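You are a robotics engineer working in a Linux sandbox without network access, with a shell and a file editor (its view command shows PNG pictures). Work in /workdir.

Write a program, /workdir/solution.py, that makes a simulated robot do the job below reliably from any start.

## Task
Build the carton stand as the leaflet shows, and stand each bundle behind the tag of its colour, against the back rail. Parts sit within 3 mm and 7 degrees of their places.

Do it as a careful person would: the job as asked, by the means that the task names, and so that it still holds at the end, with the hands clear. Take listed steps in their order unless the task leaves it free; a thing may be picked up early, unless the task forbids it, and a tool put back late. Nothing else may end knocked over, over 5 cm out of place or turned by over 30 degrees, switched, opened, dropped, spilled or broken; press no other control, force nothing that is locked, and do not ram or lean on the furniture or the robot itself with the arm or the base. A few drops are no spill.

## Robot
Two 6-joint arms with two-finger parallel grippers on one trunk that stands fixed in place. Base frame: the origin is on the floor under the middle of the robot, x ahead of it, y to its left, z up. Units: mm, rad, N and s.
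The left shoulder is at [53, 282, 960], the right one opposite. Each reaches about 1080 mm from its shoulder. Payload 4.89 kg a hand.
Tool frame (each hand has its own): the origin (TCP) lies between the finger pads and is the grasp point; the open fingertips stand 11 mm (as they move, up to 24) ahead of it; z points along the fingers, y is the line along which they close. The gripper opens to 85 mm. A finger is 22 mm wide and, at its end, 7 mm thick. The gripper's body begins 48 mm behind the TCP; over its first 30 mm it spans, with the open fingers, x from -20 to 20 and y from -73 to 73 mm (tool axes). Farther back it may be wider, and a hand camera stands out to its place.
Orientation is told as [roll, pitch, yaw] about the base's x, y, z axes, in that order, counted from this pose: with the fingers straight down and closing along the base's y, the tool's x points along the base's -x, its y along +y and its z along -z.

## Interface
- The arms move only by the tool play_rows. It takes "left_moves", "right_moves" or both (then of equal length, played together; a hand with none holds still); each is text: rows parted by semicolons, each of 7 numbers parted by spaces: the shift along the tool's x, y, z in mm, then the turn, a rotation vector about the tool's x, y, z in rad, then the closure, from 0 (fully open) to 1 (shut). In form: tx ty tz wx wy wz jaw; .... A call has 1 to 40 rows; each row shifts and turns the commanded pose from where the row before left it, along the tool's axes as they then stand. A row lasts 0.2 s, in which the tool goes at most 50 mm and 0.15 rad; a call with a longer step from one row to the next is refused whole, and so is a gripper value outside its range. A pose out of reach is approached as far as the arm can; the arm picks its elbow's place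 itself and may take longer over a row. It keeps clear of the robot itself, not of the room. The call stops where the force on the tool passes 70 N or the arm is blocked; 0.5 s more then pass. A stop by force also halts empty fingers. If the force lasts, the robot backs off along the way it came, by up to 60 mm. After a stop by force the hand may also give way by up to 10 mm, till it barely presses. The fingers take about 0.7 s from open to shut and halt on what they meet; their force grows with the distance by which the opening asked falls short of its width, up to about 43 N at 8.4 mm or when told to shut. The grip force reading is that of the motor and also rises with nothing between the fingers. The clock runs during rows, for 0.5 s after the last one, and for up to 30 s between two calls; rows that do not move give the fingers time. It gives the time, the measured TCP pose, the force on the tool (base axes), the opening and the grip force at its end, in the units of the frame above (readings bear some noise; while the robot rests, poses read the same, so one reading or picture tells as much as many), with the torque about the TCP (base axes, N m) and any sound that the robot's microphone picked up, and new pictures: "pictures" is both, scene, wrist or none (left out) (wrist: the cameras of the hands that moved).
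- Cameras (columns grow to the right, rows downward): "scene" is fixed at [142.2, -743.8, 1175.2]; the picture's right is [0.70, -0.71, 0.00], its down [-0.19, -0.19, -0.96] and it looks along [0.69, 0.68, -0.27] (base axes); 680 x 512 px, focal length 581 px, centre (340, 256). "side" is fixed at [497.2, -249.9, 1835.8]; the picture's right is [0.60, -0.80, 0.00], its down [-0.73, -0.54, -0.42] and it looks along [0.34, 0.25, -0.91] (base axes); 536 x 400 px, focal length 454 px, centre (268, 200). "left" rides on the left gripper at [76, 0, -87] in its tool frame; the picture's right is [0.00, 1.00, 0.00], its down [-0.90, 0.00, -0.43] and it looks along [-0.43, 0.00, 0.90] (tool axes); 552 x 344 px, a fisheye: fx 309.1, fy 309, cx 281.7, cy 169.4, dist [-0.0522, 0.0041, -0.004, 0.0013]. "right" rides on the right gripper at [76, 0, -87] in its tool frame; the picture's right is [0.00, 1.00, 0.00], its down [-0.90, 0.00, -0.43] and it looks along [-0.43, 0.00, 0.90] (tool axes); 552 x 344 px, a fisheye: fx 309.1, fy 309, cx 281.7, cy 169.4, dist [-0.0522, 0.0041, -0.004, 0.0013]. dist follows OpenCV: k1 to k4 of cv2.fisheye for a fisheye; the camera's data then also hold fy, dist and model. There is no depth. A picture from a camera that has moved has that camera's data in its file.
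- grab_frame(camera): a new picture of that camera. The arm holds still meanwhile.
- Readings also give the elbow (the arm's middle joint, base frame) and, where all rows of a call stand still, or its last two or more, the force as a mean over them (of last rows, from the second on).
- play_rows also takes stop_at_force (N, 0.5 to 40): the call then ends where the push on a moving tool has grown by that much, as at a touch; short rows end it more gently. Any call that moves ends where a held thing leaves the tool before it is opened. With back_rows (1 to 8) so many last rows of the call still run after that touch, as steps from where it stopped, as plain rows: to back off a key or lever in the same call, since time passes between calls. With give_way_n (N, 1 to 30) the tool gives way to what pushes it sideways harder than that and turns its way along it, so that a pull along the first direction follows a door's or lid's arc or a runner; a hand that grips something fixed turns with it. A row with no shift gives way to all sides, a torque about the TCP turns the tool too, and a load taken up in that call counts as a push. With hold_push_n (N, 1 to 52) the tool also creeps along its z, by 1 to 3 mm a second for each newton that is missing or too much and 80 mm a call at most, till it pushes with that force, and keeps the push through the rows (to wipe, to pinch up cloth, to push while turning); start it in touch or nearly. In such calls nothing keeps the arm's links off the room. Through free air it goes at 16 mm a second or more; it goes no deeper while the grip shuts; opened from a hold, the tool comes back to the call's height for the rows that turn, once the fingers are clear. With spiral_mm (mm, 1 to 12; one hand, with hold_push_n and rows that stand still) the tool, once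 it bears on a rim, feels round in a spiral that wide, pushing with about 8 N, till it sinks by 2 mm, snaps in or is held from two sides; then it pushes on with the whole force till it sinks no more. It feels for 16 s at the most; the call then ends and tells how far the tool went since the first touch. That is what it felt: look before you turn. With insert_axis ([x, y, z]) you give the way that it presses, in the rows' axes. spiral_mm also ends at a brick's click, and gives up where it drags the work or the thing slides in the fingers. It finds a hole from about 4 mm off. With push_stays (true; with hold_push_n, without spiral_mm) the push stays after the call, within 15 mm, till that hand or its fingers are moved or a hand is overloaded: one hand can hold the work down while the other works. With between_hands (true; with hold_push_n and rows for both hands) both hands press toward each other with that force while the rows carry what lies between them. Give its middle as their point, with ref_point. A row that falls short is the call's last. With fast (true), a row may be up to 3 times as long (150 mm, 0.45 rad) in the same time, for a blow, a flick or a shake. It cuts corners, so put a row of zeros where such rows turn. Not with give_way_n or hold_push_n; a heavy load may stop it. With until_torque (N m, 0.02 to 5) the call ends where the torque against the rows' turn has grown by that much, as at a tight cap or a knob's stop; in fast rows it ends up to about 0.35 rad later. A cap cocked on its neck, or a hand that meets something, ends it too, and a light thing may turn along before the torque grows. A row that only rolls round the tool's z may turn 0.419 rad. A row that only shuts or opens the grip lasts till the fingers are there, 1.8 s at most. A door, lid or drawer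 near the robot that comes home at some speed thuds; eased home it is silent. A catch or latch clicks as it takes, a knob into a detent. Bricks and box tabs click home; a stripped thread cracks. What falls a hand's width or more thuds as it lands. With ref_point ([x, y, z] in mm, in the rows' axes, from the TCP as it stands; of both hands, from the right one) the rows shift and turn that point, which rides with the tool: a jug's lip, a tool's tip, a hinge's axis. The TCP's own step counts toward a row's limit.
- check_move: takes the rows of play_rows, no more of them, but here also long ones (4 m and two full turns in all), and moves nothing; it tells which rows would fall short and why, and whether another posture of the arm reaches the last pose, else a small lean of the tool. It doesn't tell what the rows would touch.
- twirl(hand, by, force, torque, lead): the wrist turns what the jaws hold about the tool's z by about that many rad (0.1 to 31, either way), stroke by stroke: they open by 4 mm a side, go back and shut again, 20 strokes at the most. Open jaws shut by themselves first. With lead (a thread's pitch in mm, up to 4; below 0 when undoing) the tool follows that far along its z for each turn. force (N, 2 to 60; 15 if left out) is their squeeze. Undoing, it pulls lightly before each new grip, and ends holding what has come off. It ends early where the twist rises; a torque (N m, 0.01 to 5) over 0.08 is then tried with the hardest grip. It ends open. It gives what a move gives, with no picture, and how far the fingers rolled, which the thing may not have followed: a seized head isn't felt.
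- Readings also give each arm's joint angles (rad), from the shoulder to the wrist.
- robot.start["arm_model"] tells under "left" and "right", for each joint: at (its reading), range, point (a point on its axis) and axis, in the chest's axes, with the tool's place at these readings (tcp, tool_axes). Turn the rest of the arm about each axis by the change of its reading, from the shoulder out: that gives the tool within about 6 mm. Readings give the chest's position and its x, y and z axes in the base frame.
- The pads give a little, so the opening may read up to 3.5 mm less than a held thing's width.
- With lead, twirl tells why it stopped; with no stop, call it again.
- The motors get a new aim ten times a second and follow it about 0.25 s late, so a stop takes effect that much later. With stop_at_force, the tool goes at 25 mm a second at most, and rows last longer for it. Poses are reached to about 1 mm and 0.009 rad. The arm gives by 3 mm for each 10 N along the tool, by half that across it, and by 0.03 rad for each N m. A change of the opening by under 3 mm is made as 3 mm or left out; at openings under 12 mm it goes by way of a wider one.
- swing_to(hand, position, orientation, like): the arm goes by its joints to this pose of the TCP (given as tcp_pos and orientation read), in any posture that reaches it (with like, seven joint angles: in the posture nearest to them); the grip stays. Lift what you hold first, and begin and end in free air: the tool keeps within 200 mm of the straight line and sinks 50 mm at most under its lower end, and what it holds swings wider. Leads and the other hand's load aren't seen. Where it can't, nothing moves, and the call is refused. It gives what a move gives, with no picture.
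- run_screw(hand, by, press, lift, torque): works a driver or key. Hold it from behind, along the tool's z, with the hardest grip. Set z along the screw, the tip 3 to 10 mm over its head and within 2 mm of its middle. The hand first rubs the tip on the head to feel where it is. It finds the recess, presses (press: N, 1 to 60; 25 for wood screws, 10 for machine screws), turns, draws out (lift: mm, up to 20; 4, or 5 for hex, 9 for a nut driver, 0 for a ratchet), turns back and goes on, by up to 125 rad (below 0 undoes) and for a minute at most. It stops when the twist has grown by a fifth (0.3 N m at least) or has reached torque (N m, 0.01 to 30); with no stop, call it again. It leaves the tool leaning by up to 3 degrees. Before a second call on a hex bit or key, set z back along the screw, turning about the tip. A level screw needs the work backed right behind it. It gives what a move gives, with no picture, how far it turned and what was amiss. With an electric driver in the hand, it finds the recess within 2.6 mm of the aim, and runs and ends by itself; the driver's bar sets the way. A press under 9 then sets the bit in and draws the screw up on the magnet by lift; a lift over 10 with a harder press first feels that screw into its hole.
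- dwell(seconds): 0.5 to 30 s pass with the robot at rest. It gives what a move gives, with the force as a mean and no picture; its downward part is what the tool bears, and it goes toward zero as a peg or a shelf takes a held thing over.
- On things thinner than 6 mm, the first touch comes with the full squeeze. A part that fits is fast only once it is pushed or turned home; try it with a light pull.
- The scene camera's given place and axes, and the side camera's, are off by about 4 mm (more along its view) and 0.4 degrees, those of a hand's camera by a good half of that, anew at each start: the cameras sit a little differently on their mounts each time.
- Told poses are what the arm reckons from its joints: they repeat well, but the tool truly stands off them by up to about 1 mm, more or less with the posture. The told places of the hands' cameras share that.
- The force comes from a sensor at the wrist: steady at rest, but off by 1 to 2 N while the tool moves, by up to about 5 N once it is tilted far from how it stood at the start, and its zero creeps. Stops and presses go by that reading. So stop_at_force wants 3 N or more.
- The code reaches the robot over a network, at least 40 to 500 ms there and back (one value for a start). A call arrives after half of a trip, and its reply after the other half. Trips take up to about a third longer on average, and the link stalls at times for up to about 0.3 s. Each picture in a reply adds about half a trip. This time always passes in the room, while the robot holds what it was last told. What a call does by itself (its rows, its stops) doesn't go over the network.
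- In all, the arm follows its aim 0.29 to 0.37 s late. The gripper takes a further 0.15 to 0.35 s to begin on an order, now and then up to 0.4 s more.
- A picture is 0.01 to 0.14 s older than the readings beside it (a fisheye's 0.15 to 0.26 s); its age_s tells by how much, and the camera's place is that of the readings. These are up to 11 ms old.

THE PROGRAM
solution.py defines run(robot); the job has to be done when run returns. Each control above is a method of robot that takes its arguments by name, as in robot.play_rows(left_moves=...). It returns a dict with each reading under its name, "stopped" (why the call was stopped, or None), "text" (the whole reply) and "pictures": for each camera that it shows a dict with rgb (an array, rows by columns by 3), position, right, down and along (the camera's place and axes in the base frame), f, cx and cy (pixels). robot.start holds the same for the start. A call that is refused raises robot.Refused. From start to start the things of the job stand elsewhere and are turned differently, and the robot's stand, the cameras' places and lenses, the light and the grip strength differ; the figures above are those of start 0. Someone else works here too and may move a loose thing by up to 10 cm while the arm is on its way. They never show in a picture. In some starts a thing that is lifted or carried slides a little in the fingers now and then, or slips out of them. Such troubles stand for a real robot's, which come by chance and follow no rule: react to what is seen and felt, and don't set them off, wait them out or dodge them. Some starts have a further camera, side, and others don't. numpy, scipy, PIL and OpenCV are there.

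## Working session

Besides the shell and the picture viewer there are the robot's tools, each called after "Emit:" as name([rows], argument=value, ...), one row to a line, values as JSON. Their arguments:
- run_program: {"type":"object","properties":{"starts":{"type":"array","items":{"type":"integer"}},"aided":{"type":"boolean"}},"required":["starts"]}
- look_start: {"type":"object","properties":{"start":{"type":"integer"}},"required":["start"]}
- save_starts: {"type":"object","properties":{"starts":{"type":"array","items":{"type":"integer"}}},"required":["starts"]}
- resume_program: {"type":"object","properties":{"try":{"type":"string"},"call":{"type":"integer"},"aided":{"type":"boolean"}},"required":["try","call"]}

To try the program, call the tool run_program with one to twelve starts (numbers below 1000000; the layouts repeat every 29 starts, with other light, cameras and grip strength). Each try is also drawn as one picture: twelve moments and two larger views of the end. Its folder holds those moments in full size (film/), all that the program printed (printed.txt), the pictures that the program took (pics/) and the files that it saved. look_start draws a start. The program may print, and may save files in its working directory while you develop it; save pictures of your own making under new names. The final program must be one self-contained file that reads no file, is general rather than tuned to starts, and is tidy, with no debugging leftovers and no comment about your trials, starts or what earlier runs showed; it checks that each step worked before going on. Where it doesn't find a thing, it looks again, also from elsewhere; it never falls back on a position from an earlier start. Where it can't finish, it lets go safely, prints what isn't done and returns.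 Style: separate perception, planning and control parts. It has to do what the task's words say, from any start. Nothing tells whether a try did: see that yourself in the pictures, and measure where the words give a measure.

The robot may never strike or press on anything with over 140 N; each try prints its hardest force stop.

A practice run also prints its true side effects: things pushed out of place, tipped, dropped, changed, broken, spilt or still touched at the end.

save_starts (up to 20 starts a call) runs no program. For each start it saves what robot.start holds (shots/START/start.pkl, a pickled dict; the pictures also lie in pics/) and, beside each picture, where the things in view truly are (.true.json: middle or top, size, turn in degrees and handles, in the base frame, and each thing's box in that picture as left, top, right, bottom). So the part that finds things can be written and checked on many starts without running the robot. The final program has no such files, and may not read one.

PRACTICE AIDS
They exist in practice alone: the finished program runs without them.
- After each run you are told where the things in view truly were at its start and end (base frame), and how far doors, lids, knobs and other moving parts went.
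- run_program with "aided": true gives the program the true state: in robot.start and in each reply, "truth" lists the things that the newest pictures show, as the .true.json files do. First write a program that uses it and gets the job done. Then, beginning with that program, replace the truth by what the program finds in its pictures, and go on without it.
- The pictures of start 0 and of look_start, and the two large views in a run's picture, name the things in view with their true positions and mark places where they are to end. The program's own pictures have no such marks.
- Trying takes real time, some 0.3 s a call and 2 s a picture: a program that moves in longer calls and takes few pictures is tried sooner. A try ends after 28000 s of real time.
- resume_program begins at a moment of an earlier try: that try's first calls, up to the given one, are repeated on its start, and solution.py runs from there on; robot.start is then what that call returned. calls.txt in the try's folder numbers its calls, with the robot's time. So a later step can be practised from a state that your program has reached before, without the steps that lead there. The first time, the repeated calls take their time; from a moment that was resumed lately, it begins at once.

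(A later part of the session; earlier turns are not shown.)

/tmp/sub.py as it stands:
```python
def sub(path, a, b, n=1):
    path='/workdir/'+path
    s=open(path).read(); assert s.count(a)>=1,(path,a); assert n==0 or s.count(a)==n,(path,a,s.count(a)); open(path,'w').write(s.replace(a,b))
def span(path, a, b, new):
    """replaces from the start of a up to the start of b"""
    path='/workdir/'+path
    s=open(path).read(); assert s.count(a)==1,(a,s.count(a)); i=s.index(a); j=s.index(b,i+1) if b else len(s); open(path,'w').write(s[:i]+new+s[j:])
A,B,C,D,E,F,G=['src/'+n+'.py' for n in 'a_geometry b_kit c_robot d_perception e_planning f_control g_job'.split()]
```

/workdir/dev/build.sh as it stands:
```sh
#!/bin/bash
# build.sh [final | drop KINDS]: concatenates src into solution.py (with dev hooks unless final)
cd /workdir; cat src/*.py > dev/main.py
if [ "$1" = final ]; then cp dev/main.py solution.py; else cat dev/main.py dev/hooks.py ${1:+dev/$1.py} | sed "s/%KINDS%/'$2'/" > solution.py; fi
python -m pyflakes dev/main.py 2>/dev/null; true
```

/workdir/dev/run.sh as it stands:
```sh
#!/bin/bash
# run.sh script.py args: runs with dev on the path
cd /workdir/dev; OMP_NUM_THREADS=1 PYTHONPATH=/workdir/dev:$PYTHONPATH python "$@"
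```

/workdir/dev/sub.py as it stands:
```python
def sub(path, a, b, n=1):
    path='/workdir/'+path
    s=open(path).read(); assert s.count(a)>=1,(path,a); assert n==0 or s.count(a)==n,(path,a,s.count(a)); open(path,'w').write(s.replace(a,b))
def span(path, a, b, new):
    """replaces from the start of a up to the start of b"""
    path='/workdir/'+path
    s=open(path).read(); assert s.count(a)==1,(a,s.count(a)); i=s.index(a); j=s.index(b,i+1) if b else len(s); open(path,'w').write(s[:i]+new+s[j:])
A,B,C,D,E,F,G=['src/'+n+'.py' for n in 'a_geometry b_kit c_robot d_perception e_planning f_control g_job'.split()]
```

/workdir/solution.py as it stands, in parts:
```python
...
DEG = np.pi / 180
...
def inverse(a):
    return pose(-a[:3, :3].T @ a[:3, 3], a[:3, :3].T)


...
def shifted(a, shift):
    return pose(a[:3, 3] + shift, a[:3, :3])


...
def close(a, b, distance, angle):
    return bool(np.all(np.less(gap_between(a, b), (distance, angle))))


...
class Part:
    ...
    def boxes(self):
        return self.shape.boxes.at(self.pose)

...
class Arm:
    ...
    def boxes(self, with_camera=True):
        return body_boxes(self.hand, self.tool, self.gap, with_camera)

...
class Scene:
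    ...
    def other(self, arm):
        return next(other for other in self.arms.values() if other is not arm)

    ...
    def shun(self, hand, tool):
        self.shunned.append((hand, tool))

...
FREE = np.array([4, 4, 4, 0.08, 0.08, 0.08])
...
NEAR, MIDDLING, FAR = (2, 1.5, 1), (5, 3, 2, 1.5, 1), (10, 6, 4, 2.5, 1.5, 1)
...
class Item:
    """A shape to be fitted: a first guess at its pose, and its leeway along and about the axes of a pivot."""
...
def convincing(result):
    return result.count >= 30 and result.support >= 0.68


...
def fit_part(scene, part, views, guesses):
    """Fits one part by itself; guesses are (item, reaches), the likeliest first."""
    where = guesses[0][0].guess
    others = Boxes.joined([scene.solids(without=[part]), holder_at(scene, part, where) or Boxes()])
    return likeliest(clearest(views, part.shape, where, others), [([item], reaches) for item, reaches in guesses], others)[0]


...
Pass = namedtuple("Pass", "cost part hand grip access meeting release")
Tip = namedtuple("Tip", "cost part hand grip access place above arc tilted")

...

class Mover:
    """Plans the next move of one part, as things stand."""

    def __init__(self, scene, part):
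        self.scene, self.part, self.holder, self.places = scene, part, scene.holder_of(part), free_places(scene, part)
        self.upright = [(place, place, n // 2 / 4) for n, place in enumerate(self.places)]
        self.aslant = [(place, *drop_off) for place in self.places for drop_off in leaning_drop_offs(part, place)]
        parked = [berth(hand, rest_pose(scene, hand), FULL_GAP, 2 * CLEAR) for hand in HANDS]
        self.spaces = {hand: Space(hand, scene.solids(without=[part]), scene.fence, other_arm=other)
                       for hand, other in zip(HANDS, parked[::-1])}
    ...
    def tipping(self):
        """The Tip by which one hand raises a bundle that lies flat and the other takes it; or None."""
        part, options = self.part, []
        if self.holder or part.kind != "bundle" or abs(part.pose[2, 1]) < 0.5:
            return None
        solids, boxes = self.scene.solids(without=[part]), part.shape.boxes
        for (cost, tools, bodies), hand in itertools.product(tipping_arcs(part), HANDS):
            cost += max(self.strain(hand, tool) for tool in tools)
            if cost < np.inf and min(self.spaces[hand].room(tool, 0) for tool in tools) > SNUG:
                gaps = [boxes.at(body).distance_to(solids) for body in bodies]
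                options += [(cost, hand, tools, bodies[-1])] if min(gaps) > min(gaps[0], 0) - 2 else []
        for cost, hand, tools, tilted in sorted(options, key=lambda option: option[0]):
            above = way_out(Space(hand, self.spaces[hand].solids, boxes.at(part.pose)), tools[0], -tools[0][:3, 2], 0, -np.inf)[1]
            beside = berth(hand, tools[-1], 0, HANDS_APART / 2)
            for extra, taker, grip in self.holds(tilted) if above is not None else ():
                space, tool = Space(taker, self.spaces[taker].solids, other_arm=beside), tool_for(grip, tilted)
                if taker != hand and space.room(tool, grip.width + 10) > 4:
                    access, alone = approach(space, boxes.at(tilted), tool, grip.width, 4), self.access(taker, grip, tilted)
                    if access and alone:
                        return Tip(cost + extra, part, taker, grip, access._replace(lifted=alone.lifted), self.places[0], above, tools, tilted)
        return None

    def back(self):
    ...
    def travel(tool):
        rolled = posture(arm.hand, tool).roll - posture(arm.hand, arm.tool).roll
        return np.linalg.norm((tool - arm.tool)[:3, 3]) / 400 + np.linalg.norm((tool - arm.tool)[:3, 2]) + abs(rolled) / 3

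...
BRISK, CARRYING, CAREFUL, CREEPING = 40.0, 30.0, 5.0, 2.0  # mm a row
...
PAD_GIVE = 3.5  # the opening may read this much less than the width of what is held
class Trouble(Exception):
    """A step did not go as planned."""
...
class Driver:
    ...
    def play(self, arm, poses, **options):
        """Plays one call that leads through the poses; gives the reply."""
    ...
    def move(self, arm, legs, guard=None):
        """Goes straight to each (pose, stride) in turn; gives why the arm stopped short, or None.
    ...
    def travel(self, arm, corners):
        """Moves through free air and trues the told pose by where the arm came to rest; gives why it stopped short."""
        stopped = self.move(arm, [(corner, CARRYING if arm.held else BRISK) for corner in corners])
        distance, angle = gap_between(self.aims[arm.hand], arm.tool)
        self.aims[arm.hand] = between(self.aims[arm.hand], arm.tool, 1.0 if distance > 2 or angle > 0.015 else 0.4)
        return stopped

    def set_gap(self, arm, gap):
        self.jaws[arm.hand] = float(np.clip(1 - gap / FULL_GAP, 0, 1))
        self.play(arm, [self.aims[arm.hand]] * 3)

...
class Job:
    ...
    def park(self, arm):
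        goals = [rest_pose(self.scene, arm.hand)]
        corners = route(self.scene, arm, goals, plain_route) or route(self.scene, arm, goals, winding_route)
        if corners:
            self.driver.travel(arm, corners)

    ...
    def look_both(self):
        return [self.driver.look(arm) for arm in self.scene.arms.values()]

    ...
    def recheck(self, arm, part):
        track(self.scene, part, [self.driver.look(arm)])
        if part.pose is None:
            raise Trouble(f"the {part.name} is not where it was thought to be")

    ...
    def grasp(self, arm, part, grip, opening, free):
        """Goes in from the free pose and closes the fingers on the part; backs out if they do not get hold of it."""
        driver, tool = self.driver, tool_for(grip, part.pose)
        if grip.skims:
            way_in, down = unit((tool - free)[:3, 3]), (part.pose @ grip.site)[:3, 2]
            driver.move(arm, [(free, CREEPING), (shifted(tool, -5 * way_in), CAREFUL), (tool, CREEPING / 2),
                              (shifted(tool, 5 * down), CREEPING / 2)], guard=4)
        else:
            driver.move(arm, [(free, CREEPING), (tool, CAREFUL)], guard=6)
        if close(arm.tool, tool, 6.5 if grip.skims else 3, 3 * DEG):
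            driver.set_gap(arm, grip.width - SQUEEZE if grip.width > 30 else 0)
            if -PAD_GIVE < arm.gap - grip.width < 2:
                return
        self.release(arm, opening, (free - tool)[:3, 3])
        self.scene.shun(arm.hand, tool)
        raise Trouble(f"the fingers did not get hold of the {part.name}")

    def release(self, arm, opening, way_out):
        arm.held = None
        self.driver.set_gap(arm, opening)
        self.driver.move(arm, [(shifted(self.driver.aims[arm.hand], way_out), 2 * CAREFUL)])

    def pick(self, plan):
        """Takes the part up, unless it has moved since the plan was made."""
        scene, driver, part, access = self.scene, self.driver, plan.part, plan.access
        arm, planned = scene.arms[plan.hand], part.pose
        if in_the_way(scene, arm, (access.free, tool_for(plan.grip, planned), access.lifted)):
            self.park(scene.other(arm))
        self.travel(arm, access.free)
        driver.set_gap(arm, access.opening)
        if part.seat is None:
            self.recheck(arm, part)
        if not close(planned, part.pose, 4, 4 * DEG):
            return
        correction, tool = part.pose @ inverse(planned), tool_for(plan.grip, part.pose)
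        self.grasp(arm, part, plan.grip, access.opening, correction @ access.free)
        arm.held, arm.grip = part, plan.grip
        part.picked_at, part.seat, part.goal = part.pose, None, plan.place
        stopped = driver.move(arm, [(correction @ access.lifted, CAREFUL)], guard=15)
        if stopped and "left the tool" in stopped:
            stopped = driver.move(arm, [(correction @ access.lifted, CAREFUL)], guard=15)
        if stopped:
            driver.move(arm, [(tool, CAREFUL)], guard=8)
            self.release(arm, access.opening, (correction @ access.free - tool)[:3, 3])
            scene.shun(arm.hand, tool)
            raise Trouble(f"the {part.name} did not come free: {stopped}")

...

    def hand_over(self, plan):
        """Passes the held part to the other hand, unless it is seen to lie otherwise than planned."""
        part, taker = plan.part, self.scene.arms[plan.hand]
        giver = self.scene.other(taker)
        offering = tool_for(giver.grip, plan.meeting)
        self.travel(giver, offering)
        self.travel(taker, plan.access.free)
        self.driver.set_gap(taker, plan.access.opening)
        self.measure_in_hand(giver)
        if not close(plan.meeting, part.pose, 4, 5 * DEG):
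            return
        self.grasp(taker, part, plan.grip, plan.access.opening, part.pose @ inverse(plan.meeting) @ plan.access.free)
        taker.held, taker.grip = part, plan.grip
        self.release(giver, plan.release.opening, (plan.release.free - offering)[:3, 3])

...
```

```bash
cd /workdir; cat > /tmp/p.py <<'EOF'
from sub import *
sub(E,'Tip = namedtuple("Tip", "cost part hand grip access place above arc tilted")','Tip = namedtuple("Tip", "cost part hand grip access place above touch arc tilted")')
sub(E,'''                        return Tip(cost + extra, part, taker, grip, access._replace(lifted=alone.lifted), self.places[0], above, tools, tilted)
''','''                        return Tip(cost + extra, part, taker, grip, access._replace(lifted=alone.lifted), self.places[0],
                                   above, tools[0], pressed(part, tools), tilted)
''')
sub(E,'''class Mover:
''','''def pressed(part, tools):
    """The tipping arc sunk by as much as the arm has to give to bear the bundle's weight, which eases as it rises."""
    length, _, height = 2 * part.shape.boxes.halves[0]
    depths = 0.7 + length * height ** 2 / 480000 * np.linspace(1, 0.7, len(tools))
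    return [shifted(tool, -depth * Z) for tool, depth in zip(tools, depths)]


class Mover:
''')
span(G,'''        if not close(planned, part.pose, 4, 4 * DEG):
            return
        correction, tool''','    def hand_over','''        if close(planned, part.pose, 4, 4 * DEG):
            correction = part.pose @ inverse(planned)
            self.grasp(arm, part, plan.grip, access.opening, correction @ access.free)
            self.lift(arm, plan, correction)

    def lift(self, arm, plan, correction):
        """Lifts the part that the fingers have closed on clear of all else; lets go again if it is caught."""
        driver, part, access, tool = self.driver, plan.part, plan.access, arm.tool
        part.picked_at, part.seat, part.goal = part.pose, None, plan.place
        stopped = driver.move(arm, [(correction @ access.lifted, CAREFUL)], guard=15)
        if stopped and "left the tool" in stopped:
            stopped = driver.move(arm, [(correction @ access.lifted, CAREFUL)], guard=15)
        if stopped:
            driver.move(arm, [(tool, CAREFUL)], guard=8)
            self.release(arm, access.opening, (correction @ access.free - tool)[:3, 3])
            self.scene.shun(arm.hand, tool)
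            raise Trouble(f"the {part.name} did not come free: {stopped}")

    def tip_up(self, plan):
        """One hand raises a side of a bundle that lies flat and the other takes it, unless it has moved since the plan was made."""
        scene, driver, part, access = self.scene, self.driver, plan.part, plan.access
        taker, lying, down = scene.arms[plan.hand], part.pose, plan.touch[:3, 2]
        tipper = scene.other(taker)
        self.park(taker)
        self.travel(tipper, plan.above)
        driver.set_gap(tipper, 0)
        self.recheck(tipper, part)
        if not close(lying, part.pose, 2, 2 * DEG):
            return
        scene.shun(tipper.hand, plan.touch)
        way = []
        try:
            if not driver.move(tipper, [(shifted(plan.touch, -4 * down), CAREFUL), (shifted(plan.touch, 10 * down), CREEPING / 2)], guard=4):
                raise Trouble(f"the fingers did not come down on the {part.name}")
            way = [shifted(tool, (tipper.tool - plan.touch)[:3, 3] @ down * down) for tool in plan.arc]
            driver.play(tipper, way, stop_at_force=25)
            part.pose = plan.tilted
            self.travel(taker, access.free)
            driver.set_gap(taker, access.opening)
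            seen = fit_part(scene, part, self.look_both(), [(Item(part.shape, plan.tilted, FREE), FAR)])
            if not convincing(seen) or not close(seen.pose, plan.tilted, 12, 10 * DEG):
                raise Trouble(f"the {part.name} did not rise")
            part.pose, correction = seen.pose, seen.pose @ inverse(plan.tilted)
            self.grasp(taker, part, plan.grip, access.opening, correction @ access.free)
        except Trouble:
            self.park(taker)
            driver.move(tipper, [(tool, CAREFUL) for tool in (*way[::-1], plan.above)])
            part.pose = lying
            raise
        self.release(tipper, 0, -40 * tipper.tool[:3, 2])
        self.park(tipper)
        self.lift(taker, plan, correction)

''')
sub(G,'''            if -PAD_GIVE < arm.gap - grip.width < 2:
                return
''','''            if -PAD_GIVE < arm.gap - grip.width < 2:
                arm.held, arm.grip = part, grip
                return
''')
sub(G,'''        taker.held, taker.grip = part, plan.grip
''','')
EOF
cd dev; ./run.sh /tmp/p.py && ./build.sh && ./run.sh mkresume.py 021_start54 327 skip; tail -3 ../solution.py
```

```text
        def first(): self.survey=sv
        self.survey=first
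_wrap(Job,'__init__',after=_restore)
```

Emit:
resume_program(try="021_start54", call=326, aided=false)

```text
start 54: the program ran to its end; ended at 1236 s after 133 calls; force stops 0; side effects: none; picture: runs/032_start54/film.png
truly, at the start (base frame, mm): stand base middle [785.0, -70.0, 778.0], turned -90.0 degrees; wire hoop middle [805.0, 290.0, 805.0], turned -90.0 degrees; wire hoop middle [805.0, 245.0, 805.0], turned -90.0 degrees; wire hoop middle [805.0, 200.0, 805.0], turned -90.0 degrees; wire hoop middle [805.0, 155.0, 805.0], turned -90.0 degrees; wire hoop middle [805.0, 110.0, 805.0], turned -90.0 degrees; back rail middle [620.0, -70.0, 772.0], turned -90.0 degrees; green size tag middle [675.0, 167.0, 787.0], turned -90.0 degrees; green-banded bundle middle [775.0, -311.0, 808.0], turned -90.0 degrees; blue size tag middle [675.0, 295.0, 787.0], turned -90.0 degrees; blue-banded bundle middle [775.0, -443.0, 813.0], turned -90.0 degrees; orange size tag middle [675.0, 103.0, 787.0], turned -90.0 degrees; orange-banded bundle middle [775.0, -245.0, 819.0], turned -90.0 degrees; red size tag middle [675.0, 231.0, 787.0], turned -90.0 degrees; red-banded bundle middle [775.0, -377.0, 826.0], turned -90.0 degrees; tag holder middle [675.0, 199.0, 767.0], turned -90.0 degrees
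truly, at the end (base frame, mm): stand base middle [785.0, -70.0, 778.0], turned -90.0 degrees; wire hoop middle [810.0, 34.0, 803.0], turned -90.0 degrees; wire hoop middle [810.0, -18.0, 803.0], turned -90.0 degrees; wire hoop middle [810.0, -72.0, 803.0], turned -90.0 degrees; wire hoop middle [810.0, -124.0, 803.0], turned -90.0 degrees; back rail middle [897.0, -70.0, 794.0], turned -90.0 degrees; green size tag middle [679.0, 8.0, 785.0], turned -90.0 degrees; green-banded bundle middle [825.0, 7.0, 830.0], turned -90.0 degrees; blue size tag middle [678.0, -45.0, 785.0], turned -90.0 degrees; blue-banded bundle middle [800.0, -251.0, 775.0], turned 91.0 degrees; orange size tag middle [679.0, -96.0, 785.0], turned -90.0 degrees; orange-banded bundle middle [806.0, -97.0, 841.0], turned -90.0 degrees; red size tag middle [678.0, -149.0, 785.0], turned -90.0 degrees; red-banded bundle middle [796.0, -149.0, 848.0], turned -90.0 degrees; tag holder middle [675.0, 199.0, 767.0], turned -90.0 degrees
truly, parts that move: flat cup carton first short base flap turns from 90 (shut) to 0 (open) degrees: 0.1 at the start, 0.1 to 0.1 on the way, 0.1 at the end
[  2] TIP  blue bundle taker left cost 5.5 touch [ 806. -318.  813.] z [-0. -0. -1.] site [60.  0. 55.] taker z [ 0.7  -0.54 -0.47] room 6.6 cpu 1.0
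Looking again: the blue bundle did not rise.
[ 43] TIP  blue bundle taker left cost 5.7 touch [ 806. -309.  815.] z [ 0.03 -0.34 -0.94] site [60.  0. 55.] taker z [ 0.7  -0.54 -0.47] room 4.0 cpu 0.9
Looking again: the blue bundle did not rise.
[ 71] NONE cpu 4.4
Looking again: no hand gets the blue bundle to its place.
[ 83] NONE cpu 4.4
Looking again: no hand gets the blue bundle to its place.
[ 95] NONE cpu 4.5
Looking again: no hand gets the blue bundle to its place.
[107] NONE cpu 4.9
Looking again: no hand gets the blue bundle to its place.
[119] NONE cpu 4.6
Looking again: no hand gets the blue bundle to its place.
[131] NONE cpu 4.6
Looking again: no hand gets the blue bundle to its place.
Not done: blue bundle.
[133] END cpu 55 clock 1236
```

```bash
cd /workdir; cut -c1-230 runs/032_start54/log.txt | sed -n 1,32p; grep -n "did not rise" -B12 runs/032_start54/log.txt | tail -14 | cut -c1-230; ls runs/032_start54/pics | head -20
```

```text
[  2     0s] TIP  blue bundle taker left cost 5.5 touch [ 806. -318.  813.] z [-0. -0. -1.] site [60.  0. 55.] taker z [ 0.7  -0.54 -0.47] room 6.6 cpu 1.0
[  3   879s]    play left 16  at [ 439.6  420.1 1037.9] err [-0.4   0.1  -0.04 -0.17  0.   -0.  ] F [-0.1  0.3 -0.2] gap 23.9 0.0  
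[  4   883s]    play right 18  at [ 805.7 -318.6  866.4] err [-0.6  -0.31 -0.7   0.1   0.14  0.15] F [-0.1 -0.7  0.4] gap 27.5 0.0  
[  5   885s]    play right 3  at [ 805.6 -318.6  866.5] err [-0.46 -0.18 -0.32  0.06  0.09 -0.03] F [ 0.2 -0.5  0.4] gap 0.0 23.7  
[  6   885s]    fit bundle blue [6] sup 1.00 n 83 moved [ 0.05 -0.17  0.1  -0.01  0.   -0.14] to [ 805.13 -308.89  775.5 ]
[  7   891s]    play right 25 {'stop_at_force': 4} at [ 805.5 -318.5  816.3] err [-0.64 -0.19  9.2   0.11  0.03  0.03] F [ 0.4 -0.7  1.8] gap 0.0 23.2 stopped in row 18 (right hand): the force on the tool changed by as much as was
[  8   893s]    play right 7 {'stop_at_force': 25} at [ 807.7 -333.9  811.3] err [ 0.06 -0.86  2.69 -0.01  0.07  0.15] F [-0.8 -2.8  5.7] gap 0.0 19.0  
[  9   899s]    play left 22  at [ 690.8 -239.8  841.2] err [-1.09 -0.01  0.87 -0.24  0.29 -0.19] F [-0.8  0.8  3.4] gap 23.9 0.0  
[ 10   901s]    play left 3  at [ 690.6 -239.7  841.3] err [-0.85  0.09  0.62 -0.15  0.17 -0.06] F [-0.8  0.7  3.5] gap 52.0 0.1  
[ 12   901s]    fit bundle blue [11, 12] sup 1.00 n 22 moved [ 1.03 -0.48 -0.94  0.62  0.55  0.23] to [ 806.8  -316.1   771.22]
[ 12   901s] TROUBLE the blue bundle did not rise
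[ 13   909s]    play left 27  at [ 439.7  419.2 1039.7] err [-0.3  -0.8   1.76  0.11 -0.   -0.11] F [ 0.   0.6 -0.3] gap 52.0 0.0  
[ 14   914s]    play right 20  at [ 806.  -318.4  866.8] err [-0.3  -0.11 -0.3   0.11  0.09  0.03] F [ 0.  -0.6  0.1] gap 0.0 23.4  
[ 15   917s]    play right 6  at [ 806.2 -317.7  967.5] err [ 0.2   0.7  -0.44 -0.01  0.06  0.  ] F [ 0.7 -0.7  0.2] gap 0.0 23.9  
[ 16   922s]    play right 18  at [ 684.4 -108.7  971.3] err [ 0.52  0.53 -0.33 -0.39 -0.01  0.01] F [ 0.5 -0.1  0.6] gap 0.0 23.5  
[ 18   925s]    play right 10  at [ 713.5 -348.9  971.7] err [-0.38  0.33  0.07 -0.39 -0.01  0.07] F [0.1 0.4 0.9] gap 0.0 23.5  
[ 20   928s]    play right 5  at [ 633.3 -348.6  971.7] err [-0.58  0.63  0.07  0.    0.22 -0.  ] F [0.3 0.3 0.5] gap 0.0 23.7  
[ 22   933s]    play left 16  at [ 656.3  -29.1 1022.7] err [-0.36  0.13 -0.14 -0.    0.27  0.11] F [-0.8  0.6  0.7] gap 52.0 0.1  
[ 24   937s]    play left 10  at [ 687.1  211.  1023.3] err [ 0.44  0.23  0.46  0.   -0.18 -0.  ] F [-0.3  0.1  1.1] gap 52.0 0.1  
[ 26   941s]    play left 7  at [546.1 211.2 997.5] err [ 0.01  0.43  0.39  0.05 -0.08 -0.09] F [-0.5  0.5  2.1] gap 52.0 0.0  
[ 27   941s]    fit base yellow [25, 19, 23, 17] sup 0.89 n 2104 moved [-0.12 -0.25  0.14  0.18  0.01  0.07] to [783.98 -69.49 780.08]
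[ 27   941s]    fit hoop dark [21, 27, 25, 23] sup 0.91 n 213 moved [ 0.1   0.81 -0.57  2.8  -0.07 -0.21] to [809.48 -68.62 758.61]
[ 27   941s]    fit hoop dark [21, 27, 25, 23] sup 0.90 n 214 moved [ 0.86  0.87 -1.89  3.39 -0.12 -0.2 ] to [810.25 -68.56 757.3 ]
[ 27   941s]    fit hoop dark [25, 27, 23, 17] sup 0.96 n 125 moved [ 0.25  0.56 -0.02  0.78  0.15 -0.06] to [809.42 -16.79 759.03]
[ 27   941s]    fit hoop dark [23, 25, 27, 17] sup 1.00 n 9 moved [-0.   -0.02 -0.    0.   -0.    0.01] to [ 809.48 -120.87  759.15]
[ 27   941s]    fit hoop dark [23, 25, 27, 17] sup 1.00 n 9 moved [-0.01 -0.04 -0.   -0.01  0.    0.03] to [ 809.48 -120.88  759.15]
[ 27   941s]    fit hoop dark [17, 23, 27, 25] sup 0.78 n 218 moved [ 0.17  0.18 -0.14  0.52  0.02 -0.49] to [809.18  34.74 759.14]
[ 27   941s]    fit hoop dark [17, 23, 27, 25] sup 0.77 n 220 moved [ 0.38  0.15 -0.49  0.53  0.05 -0.61] to [809.39  34.71 758.79]
[ 27   941s]    fit hoop dark [25, 27, 21, 19] sup 0.97 n 66 moved [-0.43  0.22 -0.15 -0.44  0.11  0.06] to [ 809.34 -173.21  759.03]
[ 27   941s]    fit rail grey [25, 17, 19, 23] sup 0.99 n 74 moved [ 0.45 -0.22  0.37  0.1   0.02 -0.17] to [896.25 -68.93 779.89]
[ 27   941s]    fit tag green [27, 25, 23, 17] sup 0.92 n 199 moved [ 0.35  0.54  0.03 -0.11  0.19  0.08] to [678.13   8.55 759.43]
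[ 27   941s]    fit tag blue [25, 21, 23, 17] sup 0.97 n 182 moved [ 0.06 -0.08  0.24  0.12  0.17  0.05] to [677.66 -43.39 759.98]
--
78-[ 43   983s] SEAT green bundle [-0.12 -0.48 -1.03 -0.3   0.13  0.11] base [784.25 -69.78 779.94   0.    -0.     0.14] 
79-[ 43   983s] TIP  blue bundle taker left cost 5.7 touch [ 806. -309.  815.] z [ 0.03 -0.34 -0.94] site [60.  0. 55.] taker z [ 0.7  -0.54 -0.47] room 4.0 cpu 0.9
80-[ 44   991s]    play left 18  at [ 439.7  420.  1037.7] err [-0.3   0.   -0.24  0.11  0.    0.11] F [-0.1  0.4 -0.3] gap 52.0 0.1  
81-[ 45   996s]    play right 23  at [ 804.1 -291.2  866.2] err [-0.17  0.32 -0.26  0.23  0.07 -0.42] F [0.4 1.6 0.2] gap 0.0 23.3  
82-[ 46   998s]    play right 3  at [ 804.1 -291.1  866.2] err [-0.1   0.29 -0.16  0.14  0.04 -0.25] F [0.5 1.8 0.2] gap 0.0 23.4  
83-[ 47   998s]    fit bundle blue [47] sup 1.00 n 54 moved [ 0.5   0.3  -0.07  0.    0.01 -0.15] to [ 806.06 -307.49  775.39]
84-[ 48  1003s]    play right 25 {'stop_at_force': 4} at [ 805.6 -309.1  818.2] err [-0.51  2.86  8.12  0.17  0.07  0.09] F [0.9 1.6 1. ] gap 0.0 23.7 stopped in row 18 (right hand): the force on the tool changed by as much as was
85-[ 49  1006s]    play right 7 {'stop_at_force': 25} at [ 806.9 -323.9  813.5] err [-0.4  -0.18  3.    0.12  0.01  0.11] F [-0.5 -0.8  5.1] gap 0.0 19.1  
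86-[ 50  1011s]    play right 18  at [ 439.8 -418.7 1036.5] err [-0.2   1.3  -1.44 -0.11 -0.11 -0.23] F [ 0.2 -0.5 -0.1] gap 0.0 23.2  
87-[ 51  1018s]    play left 27  at [ 693.7 -237.6  839.1] err [ 1.21  1.15 -1.42  0.07  0.18  0.  ] F [-0.7  0.1  3.5] gap 52.0 0.0  
88-[ 52  1020s]    play left 3  at [ 693.7 -237.5  839. ] err [ 0.    0.1  -0.1  -0.04  0.04 -0.06] F [-0.4  0.1  3.6] gap 45.2 0.1  
89-[ 54  1020s]    fit bundle blue [54, 53] sup 1.00 n 1 moved [-1.21  0.59  0.74 -0.23  0.78 -1.  ] to [ 805.02 -314.08  772.97]
90:[ 54  1020s] TROUBLE the blue bundle did not rise
379_left.json
379_left.png
380_right.json
380_right.png
384_right.json
384_right.png
389_left.json
389_left.png
390_right.json
390_right.png
396_right.json
396_right.png
398_right.json
398_right.png
400_right.json
400_right.png
402_left.json
402_left.png
404_left.json
404_left.png
```

```bash
cd /workdir; python -c "
from PIL import Image
fs=['384_right','389_left','390_right']
ims=[Image.open('runs/032_start54/pics/%s.png'%f) for f in fs]
o=Image.new('RGB',(1104,688))
for i,m in enumerate(ims): o.paste(m,((i%2)*552,(i//2)*344))
o.save('dev/a.png')"
```

```text
(no output)
```

View /workdir/dev/a.png

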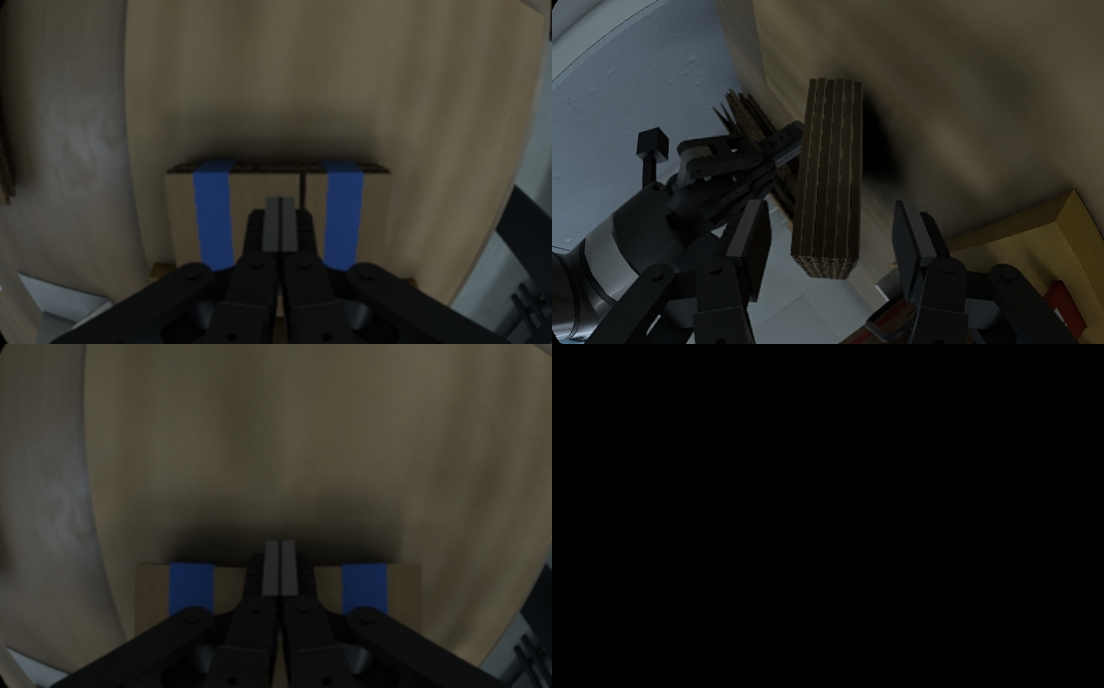

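```bash
cd /workdir; cat > /tmp/p.py <<'EOF'
from sub import *
span(G,'''            seen = fit_part(scene, part, self.look_both(), [(Item(part.shape, plan.tilted''','''            self.grasp(taker, part, plan.grip, access.opening, correction''','''            self.recheck(tipper, part)
            if not close(part.pose, plan.tilted, 12, 10 * DEG):
                raise Trouble(f"the {part.name} did not rise")
            correction = part.pose @ inverse(plan.tilted)
''')
EOF
cd dev; ./run.sh /tmp/p.py && ./build.sh && ./run.sh mkresume.py 021_start54 327 skip; sed -n '/^def convincing/,/^def clearest/p' ../src/d_perception.py
```

```text
def convincing(result):
    return result.count >= 30 and result.support >= 0.68


def beyond_doubt(result):
    return result.count > 100 and result.support > 0.85


def refuted(result, least_count=30):
    return result.count >= least_count and result.support < 0.5


def clearest(views, shape, where, blockers):
```

Emit:
resume_program(try="021_start54", call=326, aided=false)

```text
start 54: the program ran to its end; ended at 1237 s after 129 calls; force stops 0; side effects: none; picture: runs/033_start54/film.png
truly, at the start (base frame, mm): stand base middle [785.0, -70.0, 778.0], turned -90.0 degrees; wire hoop middle [805.0, 290.0, 805.0], turned -90.0 degrees; wire hoop middle [805.0, 245.0, 805.0], turned -90.0 degrees; wire hoop middle [805.0, 200.0, 805.0], turned -90.0 degrees; wire hoop middle [805.0, 155.0, 805.0], turned -90.0 degrees; wire hoop middle [805.0, 110.0, 805.0], turned -90.0 degrees; back rail middle [620.0, -70.0, 772.0], turned -90.0 degrees; green size tag middle [675.0, 167.0, 787.0], turned -90.0 degrees; green-banded bundle middle [775.0, -311.0, 808.0], turned -90.0 degrees; blue size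 tag middle [675.0, 295.0, 787.0], turned -90.0 degrees; blue-banded bundle middle [775.0, -443.0, 813.0], turned -90.0 degrees; orange size tag middle [675.0, 103.0, 787.0], turned -90.0 degrees; orange-banded bundle middle [775.0, -245.0, 819.0], turned -90.0 degrees; red size tag middle [675.0, 231.0, 787.0], turned -90.0 degrees; red-banded bundle middle [775.0, -377.0, 826.0], turned -90.0 degrees; tag holder middle [675.0, 199.0, 767.0], turned -90.0 degrees
truly, at the end (base frame, mm): stand base middle [785.0, -70.0, 778.0], turned -90.0 degrees; wire hoop middle [811.0, 34.0, 803.0], turned -90.0 degrees; wire hoop middle [810.0, -18.0, 803.0], turned -90.0 degrees; wire hoop middle [811.0, -72.0, 803.0], turned -90.0 degrees; wire hoop middle [811.0, -124.0, 803.0], turned -90.0 degrees; wire hoop middle [811.0, -174.0, 803.0], turned -90.0 degrees; back rail middle [898.0, -70.0, 794.0], turned -90.0 degrees; green size tag middle [680.0, 8.0, 785.0], turned -90.0 degrees; green-banded bundle middle [826.0, 7.0, 830.0], turned -90.0 degrees; blue size tag middle [679.0, -45.0, 785.0], turned -90.0 degrees; blue-banded bundle middle [783.0, -270.0, 775.0], turned -167.0 degrees; orange size tag middle [679.0, -96.0, 785.0], turned -90.0 degrees; orange-banded bundle middle [806.0, -97.0, 841.0], turned -90.0 degrees; red size tag middle [679.0, -149.0, 785.0], turned -90.0 degrees; red-banded bundle middle [796.0, -149.0, 848.0], turned -90.0 degrees; tag holder middle [675.0, 199.0, 767.0], turned -90.0 degrees
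truly, parts that move: flat cup carton first short base flap turns from 90 (shut) to 0 (open) degrees: 0.1 at the start, 0.1 to 0.1 on the way, 0.1 at the end
[  2] TIP  blue bundle taker left cost 5.5 touch [ 806. -318.  813.] z [-0. -0. -1.] site [60.  0. 55.] taker z [ 0.7  -0.54 -0.47] room 6.6 cpu 1.0
[ 17] PASS blue bundle   right cost  7.2 site [ 0.  0. 97.] w34 tilt 20 roll  -48 str 585 room 9.0 open 52 at [681. -51. 969.] cpu 2.8
Looking again: the blue bundle was not seen in the hand, over the stand.
[ 31] PASS blue bundle   right cost  7.2 site [13.  0. 97.] w34 tilt 20 roll  -48 str 595 room 9.0 open 52 at [686. -40. 973.] cpu 3.0
Looking again: the blue bundle was not seen in the hand, over the stand.
[ 44] PASS blue bundle   right cost  7.2 site [ 0.  0. 97.] w34 tilt 20 roll  -48 str 585 room 9.0 open 52 at [681. -51. 969.] cpu 3.0
Looking again: the blue bundle was not seen in the hand, over the stand.
[ 57] PASS blue bundle   right cost  7.2 site [ 0.  0. 97.] w34 tilt 20 roll  -48 str 585 room 9.0 open 52 at [681. -51. 969.] cpu 3.0
Looking again: the blue bundle was not seen in the hand, over the stand.
[ 70] PASS blue bundle   right cost  7.5 site [ 0.  0. 97.] w34 tilt 25 roll  -49 str 569 room 9.0 open 52 at [682. -49. 970.] cpu 3.7
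Looking again: the blue bundle was not seen in the hand, over the stand.
[ 83] PASS blue bundle   right cost  7.7 site [-13.   0.  97.] w34 tilt 20 roll  131 str 575 room 9.0 open 52 at [676. -62. 964.] cpu 3.3
Looking again: the blue bundle was not seen in the hand, over the stand.
[ 96] PASS blue bundle   right cost  7.2 site [ 0.  0. 97.] w34 tilt 20 roll  -48 str 585 room 9.0 open 52 at [681. -51. 969.] cpu 3.4
Looking again: the blue bundle was not seen in the hand, over the stand.
[109] PASS blue bundle   right cost  7.2 site [ 0.  0. 97.] w34 tilt 20 roll  -48 str 585 room 9.0 open 52 at [681. -51. 969.] cpu 3.3
Looking again: the blue bundle was not seen in the hand, over the stand.
Not done: green bundle, blue bundle, orange bundle.
[129] END cpu 68 clock 1237
```

```bash
cd /workdir; cut -c1-200 runs/033_start54/log.txt | sed -n 1,34p; ls runs/033_start54/pics | grep png | head -8; cat dev/replay.py | head -60
```

```text
[  2     0s] TIP  blue bundle taker left cost 5.5 touch [ 806. -318.  813.] z [-0. -0. -1.] site [60.  0. 55.] taker z [ 0.7  -0.54 -0.47] room 6.6 cpu 1.0
[  3   879s]    play left 16  at [ 439.8  420.5 1038. ] err [-0.2   0.5   0.06 -0.17 -0.11 -0.  ] F [0.  0.1 0. ] gap 23.9 0.0  
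[  4   883s]    play right 18  at [ 805.8 -318.4  866.4] err [-0.5  -0.11 -0.7  -0.02  0.24 -0.2 ] F [ 0.2 -0.4  0.3] gap 27.5 0.0  
[  5   886s]    play right 3  at [ 805.8 -318.4  866.6] err [-0.3  -0.06 -0.22 -0.01  0.15 -0.12] F [ 0.2 -0.6  0.5] gap 0.0 23.3  
[  6   886s]    fit bundle blue [6] sup 1.00 n 82 moved [ 0.2  -0.19  0.15 -0.02 -0.02  0.02] to [ 805.28 -308.91  775.54]
[  7   891s]    play right 25 {'stop_at_force': 4} at [ 805.8 -318.3  816.3] err [-0.34  0.01  9.2  -0.02  0.24 -0.2 ] F [-0.1 -0.5  1.8] gap 0.0 23.5 stopped in row 18 (right hand): the force on the 
[  8   893s]    play right 7 {'stop_at_force': 25} at [ 807.5 -333.9  811.5] err [-0.14 -0.86  2.89 -0.23 -0.58  0.32] F [-1.  -2.8  6.4] gap 0.0 18.6  
[  9   899s]    play left 22  at [ 690.6 -239.9  841.5] err [-1.29 -0.11  1.17  0.06  0.24 -0.21] F [-1.1  0.3  3.5] gap 23.9 0.1  
[ 10   901s]    play left 3  at [ 690.7 -239.7  841.6] err [-0.67  0.13  0.8   0.04  0.15 -0.13] F [-0.8  0.3  3.3] gap 52.0 0.1  
[ 11   901s]    fit bundle blue [11] sup 1.00 n 22 moved [ 0.42 -0.57 -0.36  0.03 -0.   -0.02] to [ 806.2  -316.19  771.8 ]
[ 11   901s]    fit bundle blue [11] sup 1.00 n 22 moved [ 0.71 -0.92 -0.7   0.07 -0.01 -0.06] to [ 806.48 -316.54  771.47]
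[ 11   901s]    fit bundle blue [11] sup 1.00 n 22 moved [ 0.72 -0.63 -1.05  0.65 -0.34 -0.32] to [ 806.49 -316.25  771.11]
[ 12   906s]    play left 14 {'stop_at_force': 6} at [ 733.3 -272.1  813.1] err [-0.53 -0.14  1.17 -0.22  0.01  0.32] F [-0.4  0.3  3.1] gap 52.0 0.1  
[ 13   909s]    play left 3  at [ 733.9 -271.6  812.4] err [0.07 0.36 0.47 0.24 0.02 0.3 ] F [-2.3  2.   3.5] gap 34.0 16.5  
[ 14   910s]    play right 3  at [ 807.9 -333.7  811.1] err [ 0.26 -0.66  2.49 -0.23 -0.58  0.32] F [ 0.6 -2.5  5.6] gap 0.0 18.5  
[ 15   913s]    play right 7  at [ 807.  -332.9  847.8] err [-0.34 -0.03 -0.81 -0.13 -0.46  0.32] F [-0.2 -0.8  0. ] gap 0.0 23.4  
[ 16   918s]    play right 17  at [ 439.8 -421.9 1036.8] err [-0.2  -1.9  -1.14 -0.23 -0.12  0.29] F [ 0.6 -0.8  0.4] gap 0.0 23.6  
[ 17   921s]    play left 13 {'stop_at_force': 15} at [ 734.1 -271.4  872.3] err [ 0.27  0.56  0.37 -0.15 -0.    0.22] F [-0.7  0.3  1.9] gap 34.0 16.6  
[ 17   921s] PASS blue bundle   right cost  7.2 site [ 0.  0. 97.] w34 tilt 20 roll  -48 str 585 room 9.0 open 52 at [681. -51. 969.] cpu 2.8
[ 18   933s]    play left 40  at [713.7  20.9 949.7] err [-0.79  1.08  0.   -0.09 -0.2   0.26] F [ 0.2  0.9 -1. ] gap 34.0 16.2  
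[ 19   935s]    play left 1  at [713.8  20.9 950. ] err [-0.69  1.08  0.3  -0.09 -0.2   0.26] F [ 0.5  1.1 -1. ] gap 34.0 16.9  
[ 20   938s]    play right 14  at [ 673.2  -66.6 1016.9] err [-0.85  0.3   1.1  -0.01 -0.29 -0.01] F [-0.6 -1.9  0.8] gap 0.0 23.3  
[ 21   941s]    play right 3  at [ 673.3  -66.7 1016.8] err [-0.41  0.08  0.56  0.1  -0.22 -0.01] F [-0.5 -1.8  0.8] gap 52.4 0.1  
[ 23   941s]    fit base yellow [22, 23] sup 0.91 n 727 moved [ 0.55 -0.2   0.22  0.1  -0.   -0.06] to [784.65 -69.44 780.16]
[ 23   941s]    fit bundle blue [22, 23] sup 0.25 n 53 moved [-0.64  0.19  0.16  0.01  0.12 -0.45] to [696.18 -16.51 866.72]
[ 23   941s]    fit base yellow [22, 23] sup 0.88 n 783 moved [ 0.71 -0.23  0.39  0.17 -0.03 -0.06] to [784.82 -69.46 780.33]
[ 23   941s]    fit bundle blue [22, 23] sup 0.80 n 5 moved [-1.   -1.18 -0.11 -0.31  0.3  -0.36] to [680.06 -47.62 908.24]
[ 23   941s] TROUBLE the blue bundle was not seen in the hand, over the stand
[ 24   948s]    play right 14  at [ 439.4 -419.9 1038.3] err [-0.6   0.1   0.36  0.11  0.    0.11] F [-0.1 -0.5  0.3] gap 52.4 0.0  
[ 25   950s]    play left 5  at [713.2  21.7 967.5] err [-0.6   0.8  -0.44  0.    0.   -0.  ] F [ 0.3  0.8 -1.7] gap 34.0 16.3  
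[ 26   954s]    play right 13  at [ 657.2 -108.8 1023. ] err [ 0.54  0.43  0.16 -0.    0.1   0.11] F [-0.1  0.2  0.4] gap 52.4 0.0  
[ 28   958s]    play right 10  at [ 686.9 -349.4 1022.4] err [ 0.24 -0.17 -0.44  0.06  0.1   0.13] F [0.  0.  0.6] gap 52.4 0.2  
[ 30   961s]    play right 5  at [ 634.1 -349.3  971.6] err [ 0.22 -0.07 -0.03 -0.    0.1   0.11] F [0.4 0.2 0.7] gap 52.4 0.1  
[ 31   961s]    fit base yellow [31, 29, 27] sup 0.89 n 1254 moved [ 0.02  0.01  0.24  0.14  0.09 -0.08] to [784.12 -69.22 780.18]
379_left.png
380_right.png
384_right.png
389_right.png
401_left.png
402_right.png
406_right.png
408_right.png
from util import *
class Run:
    def __init__(s,name):
        s.dir=glob.glob(f'/workdir/runs/{name}*')[0];s.snaps=pickle.load(open(s.dir+'/snaps.pkl','rb'))
    def scene(s,n):
        d=s.snaps[n];sc=Scene()
        for h,(t,g,f) in d['arms'].items(): sc.arms[h].tool,sc.arms[h].gap,sc.arms[h].camera_fix=t,g,f
        for p in sc.parts:
            p.pose,lv,p.seat,h=d['parts'][p.name];p.holder=Boxes(*h)
            if p is sc.base: sc.level=lv
            if 'more' in d: p.goal,p.picked_at,p.lost_at=d['more'][p.name]
        for h,(nm,g) in d.get('held',{}).items(): sc.arms[h].held,sc.arms[h].grip=part(sc,nm),Grip(*g)
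        if 'spread' in d: sc.spread,sc.taken_stock=d['spread'],d['stock']
        else:
            full=[k for k in sorted(s.snaps) if all(v[0] is not None for v in s.snaps[k]['parts'].values())]
            if full and full[0]<n: sc.spread,sc.taken_stock=s.scene(full[0]).spread,True
        if sc.base.pose is not None: sc.fence_in()
        return sc
    def file(s,n):
        fs=sorted(f for f in glob.glob(s.dir+'/pics/*.png') if '/000_' not in f and f.endswith(('left.png','right.png')))
        return fs[len(fs)-len(s.snaps)+sorted(s.snaps).index(n)]
    def view(s,n,fix_from=None):
        sc=s.scene(n);h=s.snaps[n]['hand'];f=s.file(n)
        if fix_from: sc.arms[h].camera_fix=s.snaps[fix_from]['arms'][h][2]
        d=json.load(open(f[:-4]+'.json'));d['rgb']=cv2.imread(f)[...,::-1].copy()
        v=View(d,sc.arms[h],sc);v.n=n;return v
    def show(s,ns,cols=2,scale=1.5,at=None):
        ims=[]
        for n in ns:
            sc=s.scene(at or n);v=s.view(n)
            im=draw(v,[(p.shape,p.pose) for p in sc.located()],Boxes.joined(p.holder for p in sc.parts),s=scale)
            cv2.putText(im,str(n)+v.hand,(4,16),0,.6,(0,255,255),1);ims.append(im)
        tile(ims,cols)
def part(sc,name): return [p for p in sc.parts if p.name==name][0]
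if __name__=='__main__':
    r=Run(sys.argv[1]);ns=list(map(int,sys.argv[2:]));r.show(ns,2 if len(ns)<=4 else 3,1.5 if len(ns)<=4 else 1)
```

```bash
cd /workdir/dev; ./run.sh replay.py 033_start54 22 23
```

```text
(no output)
```

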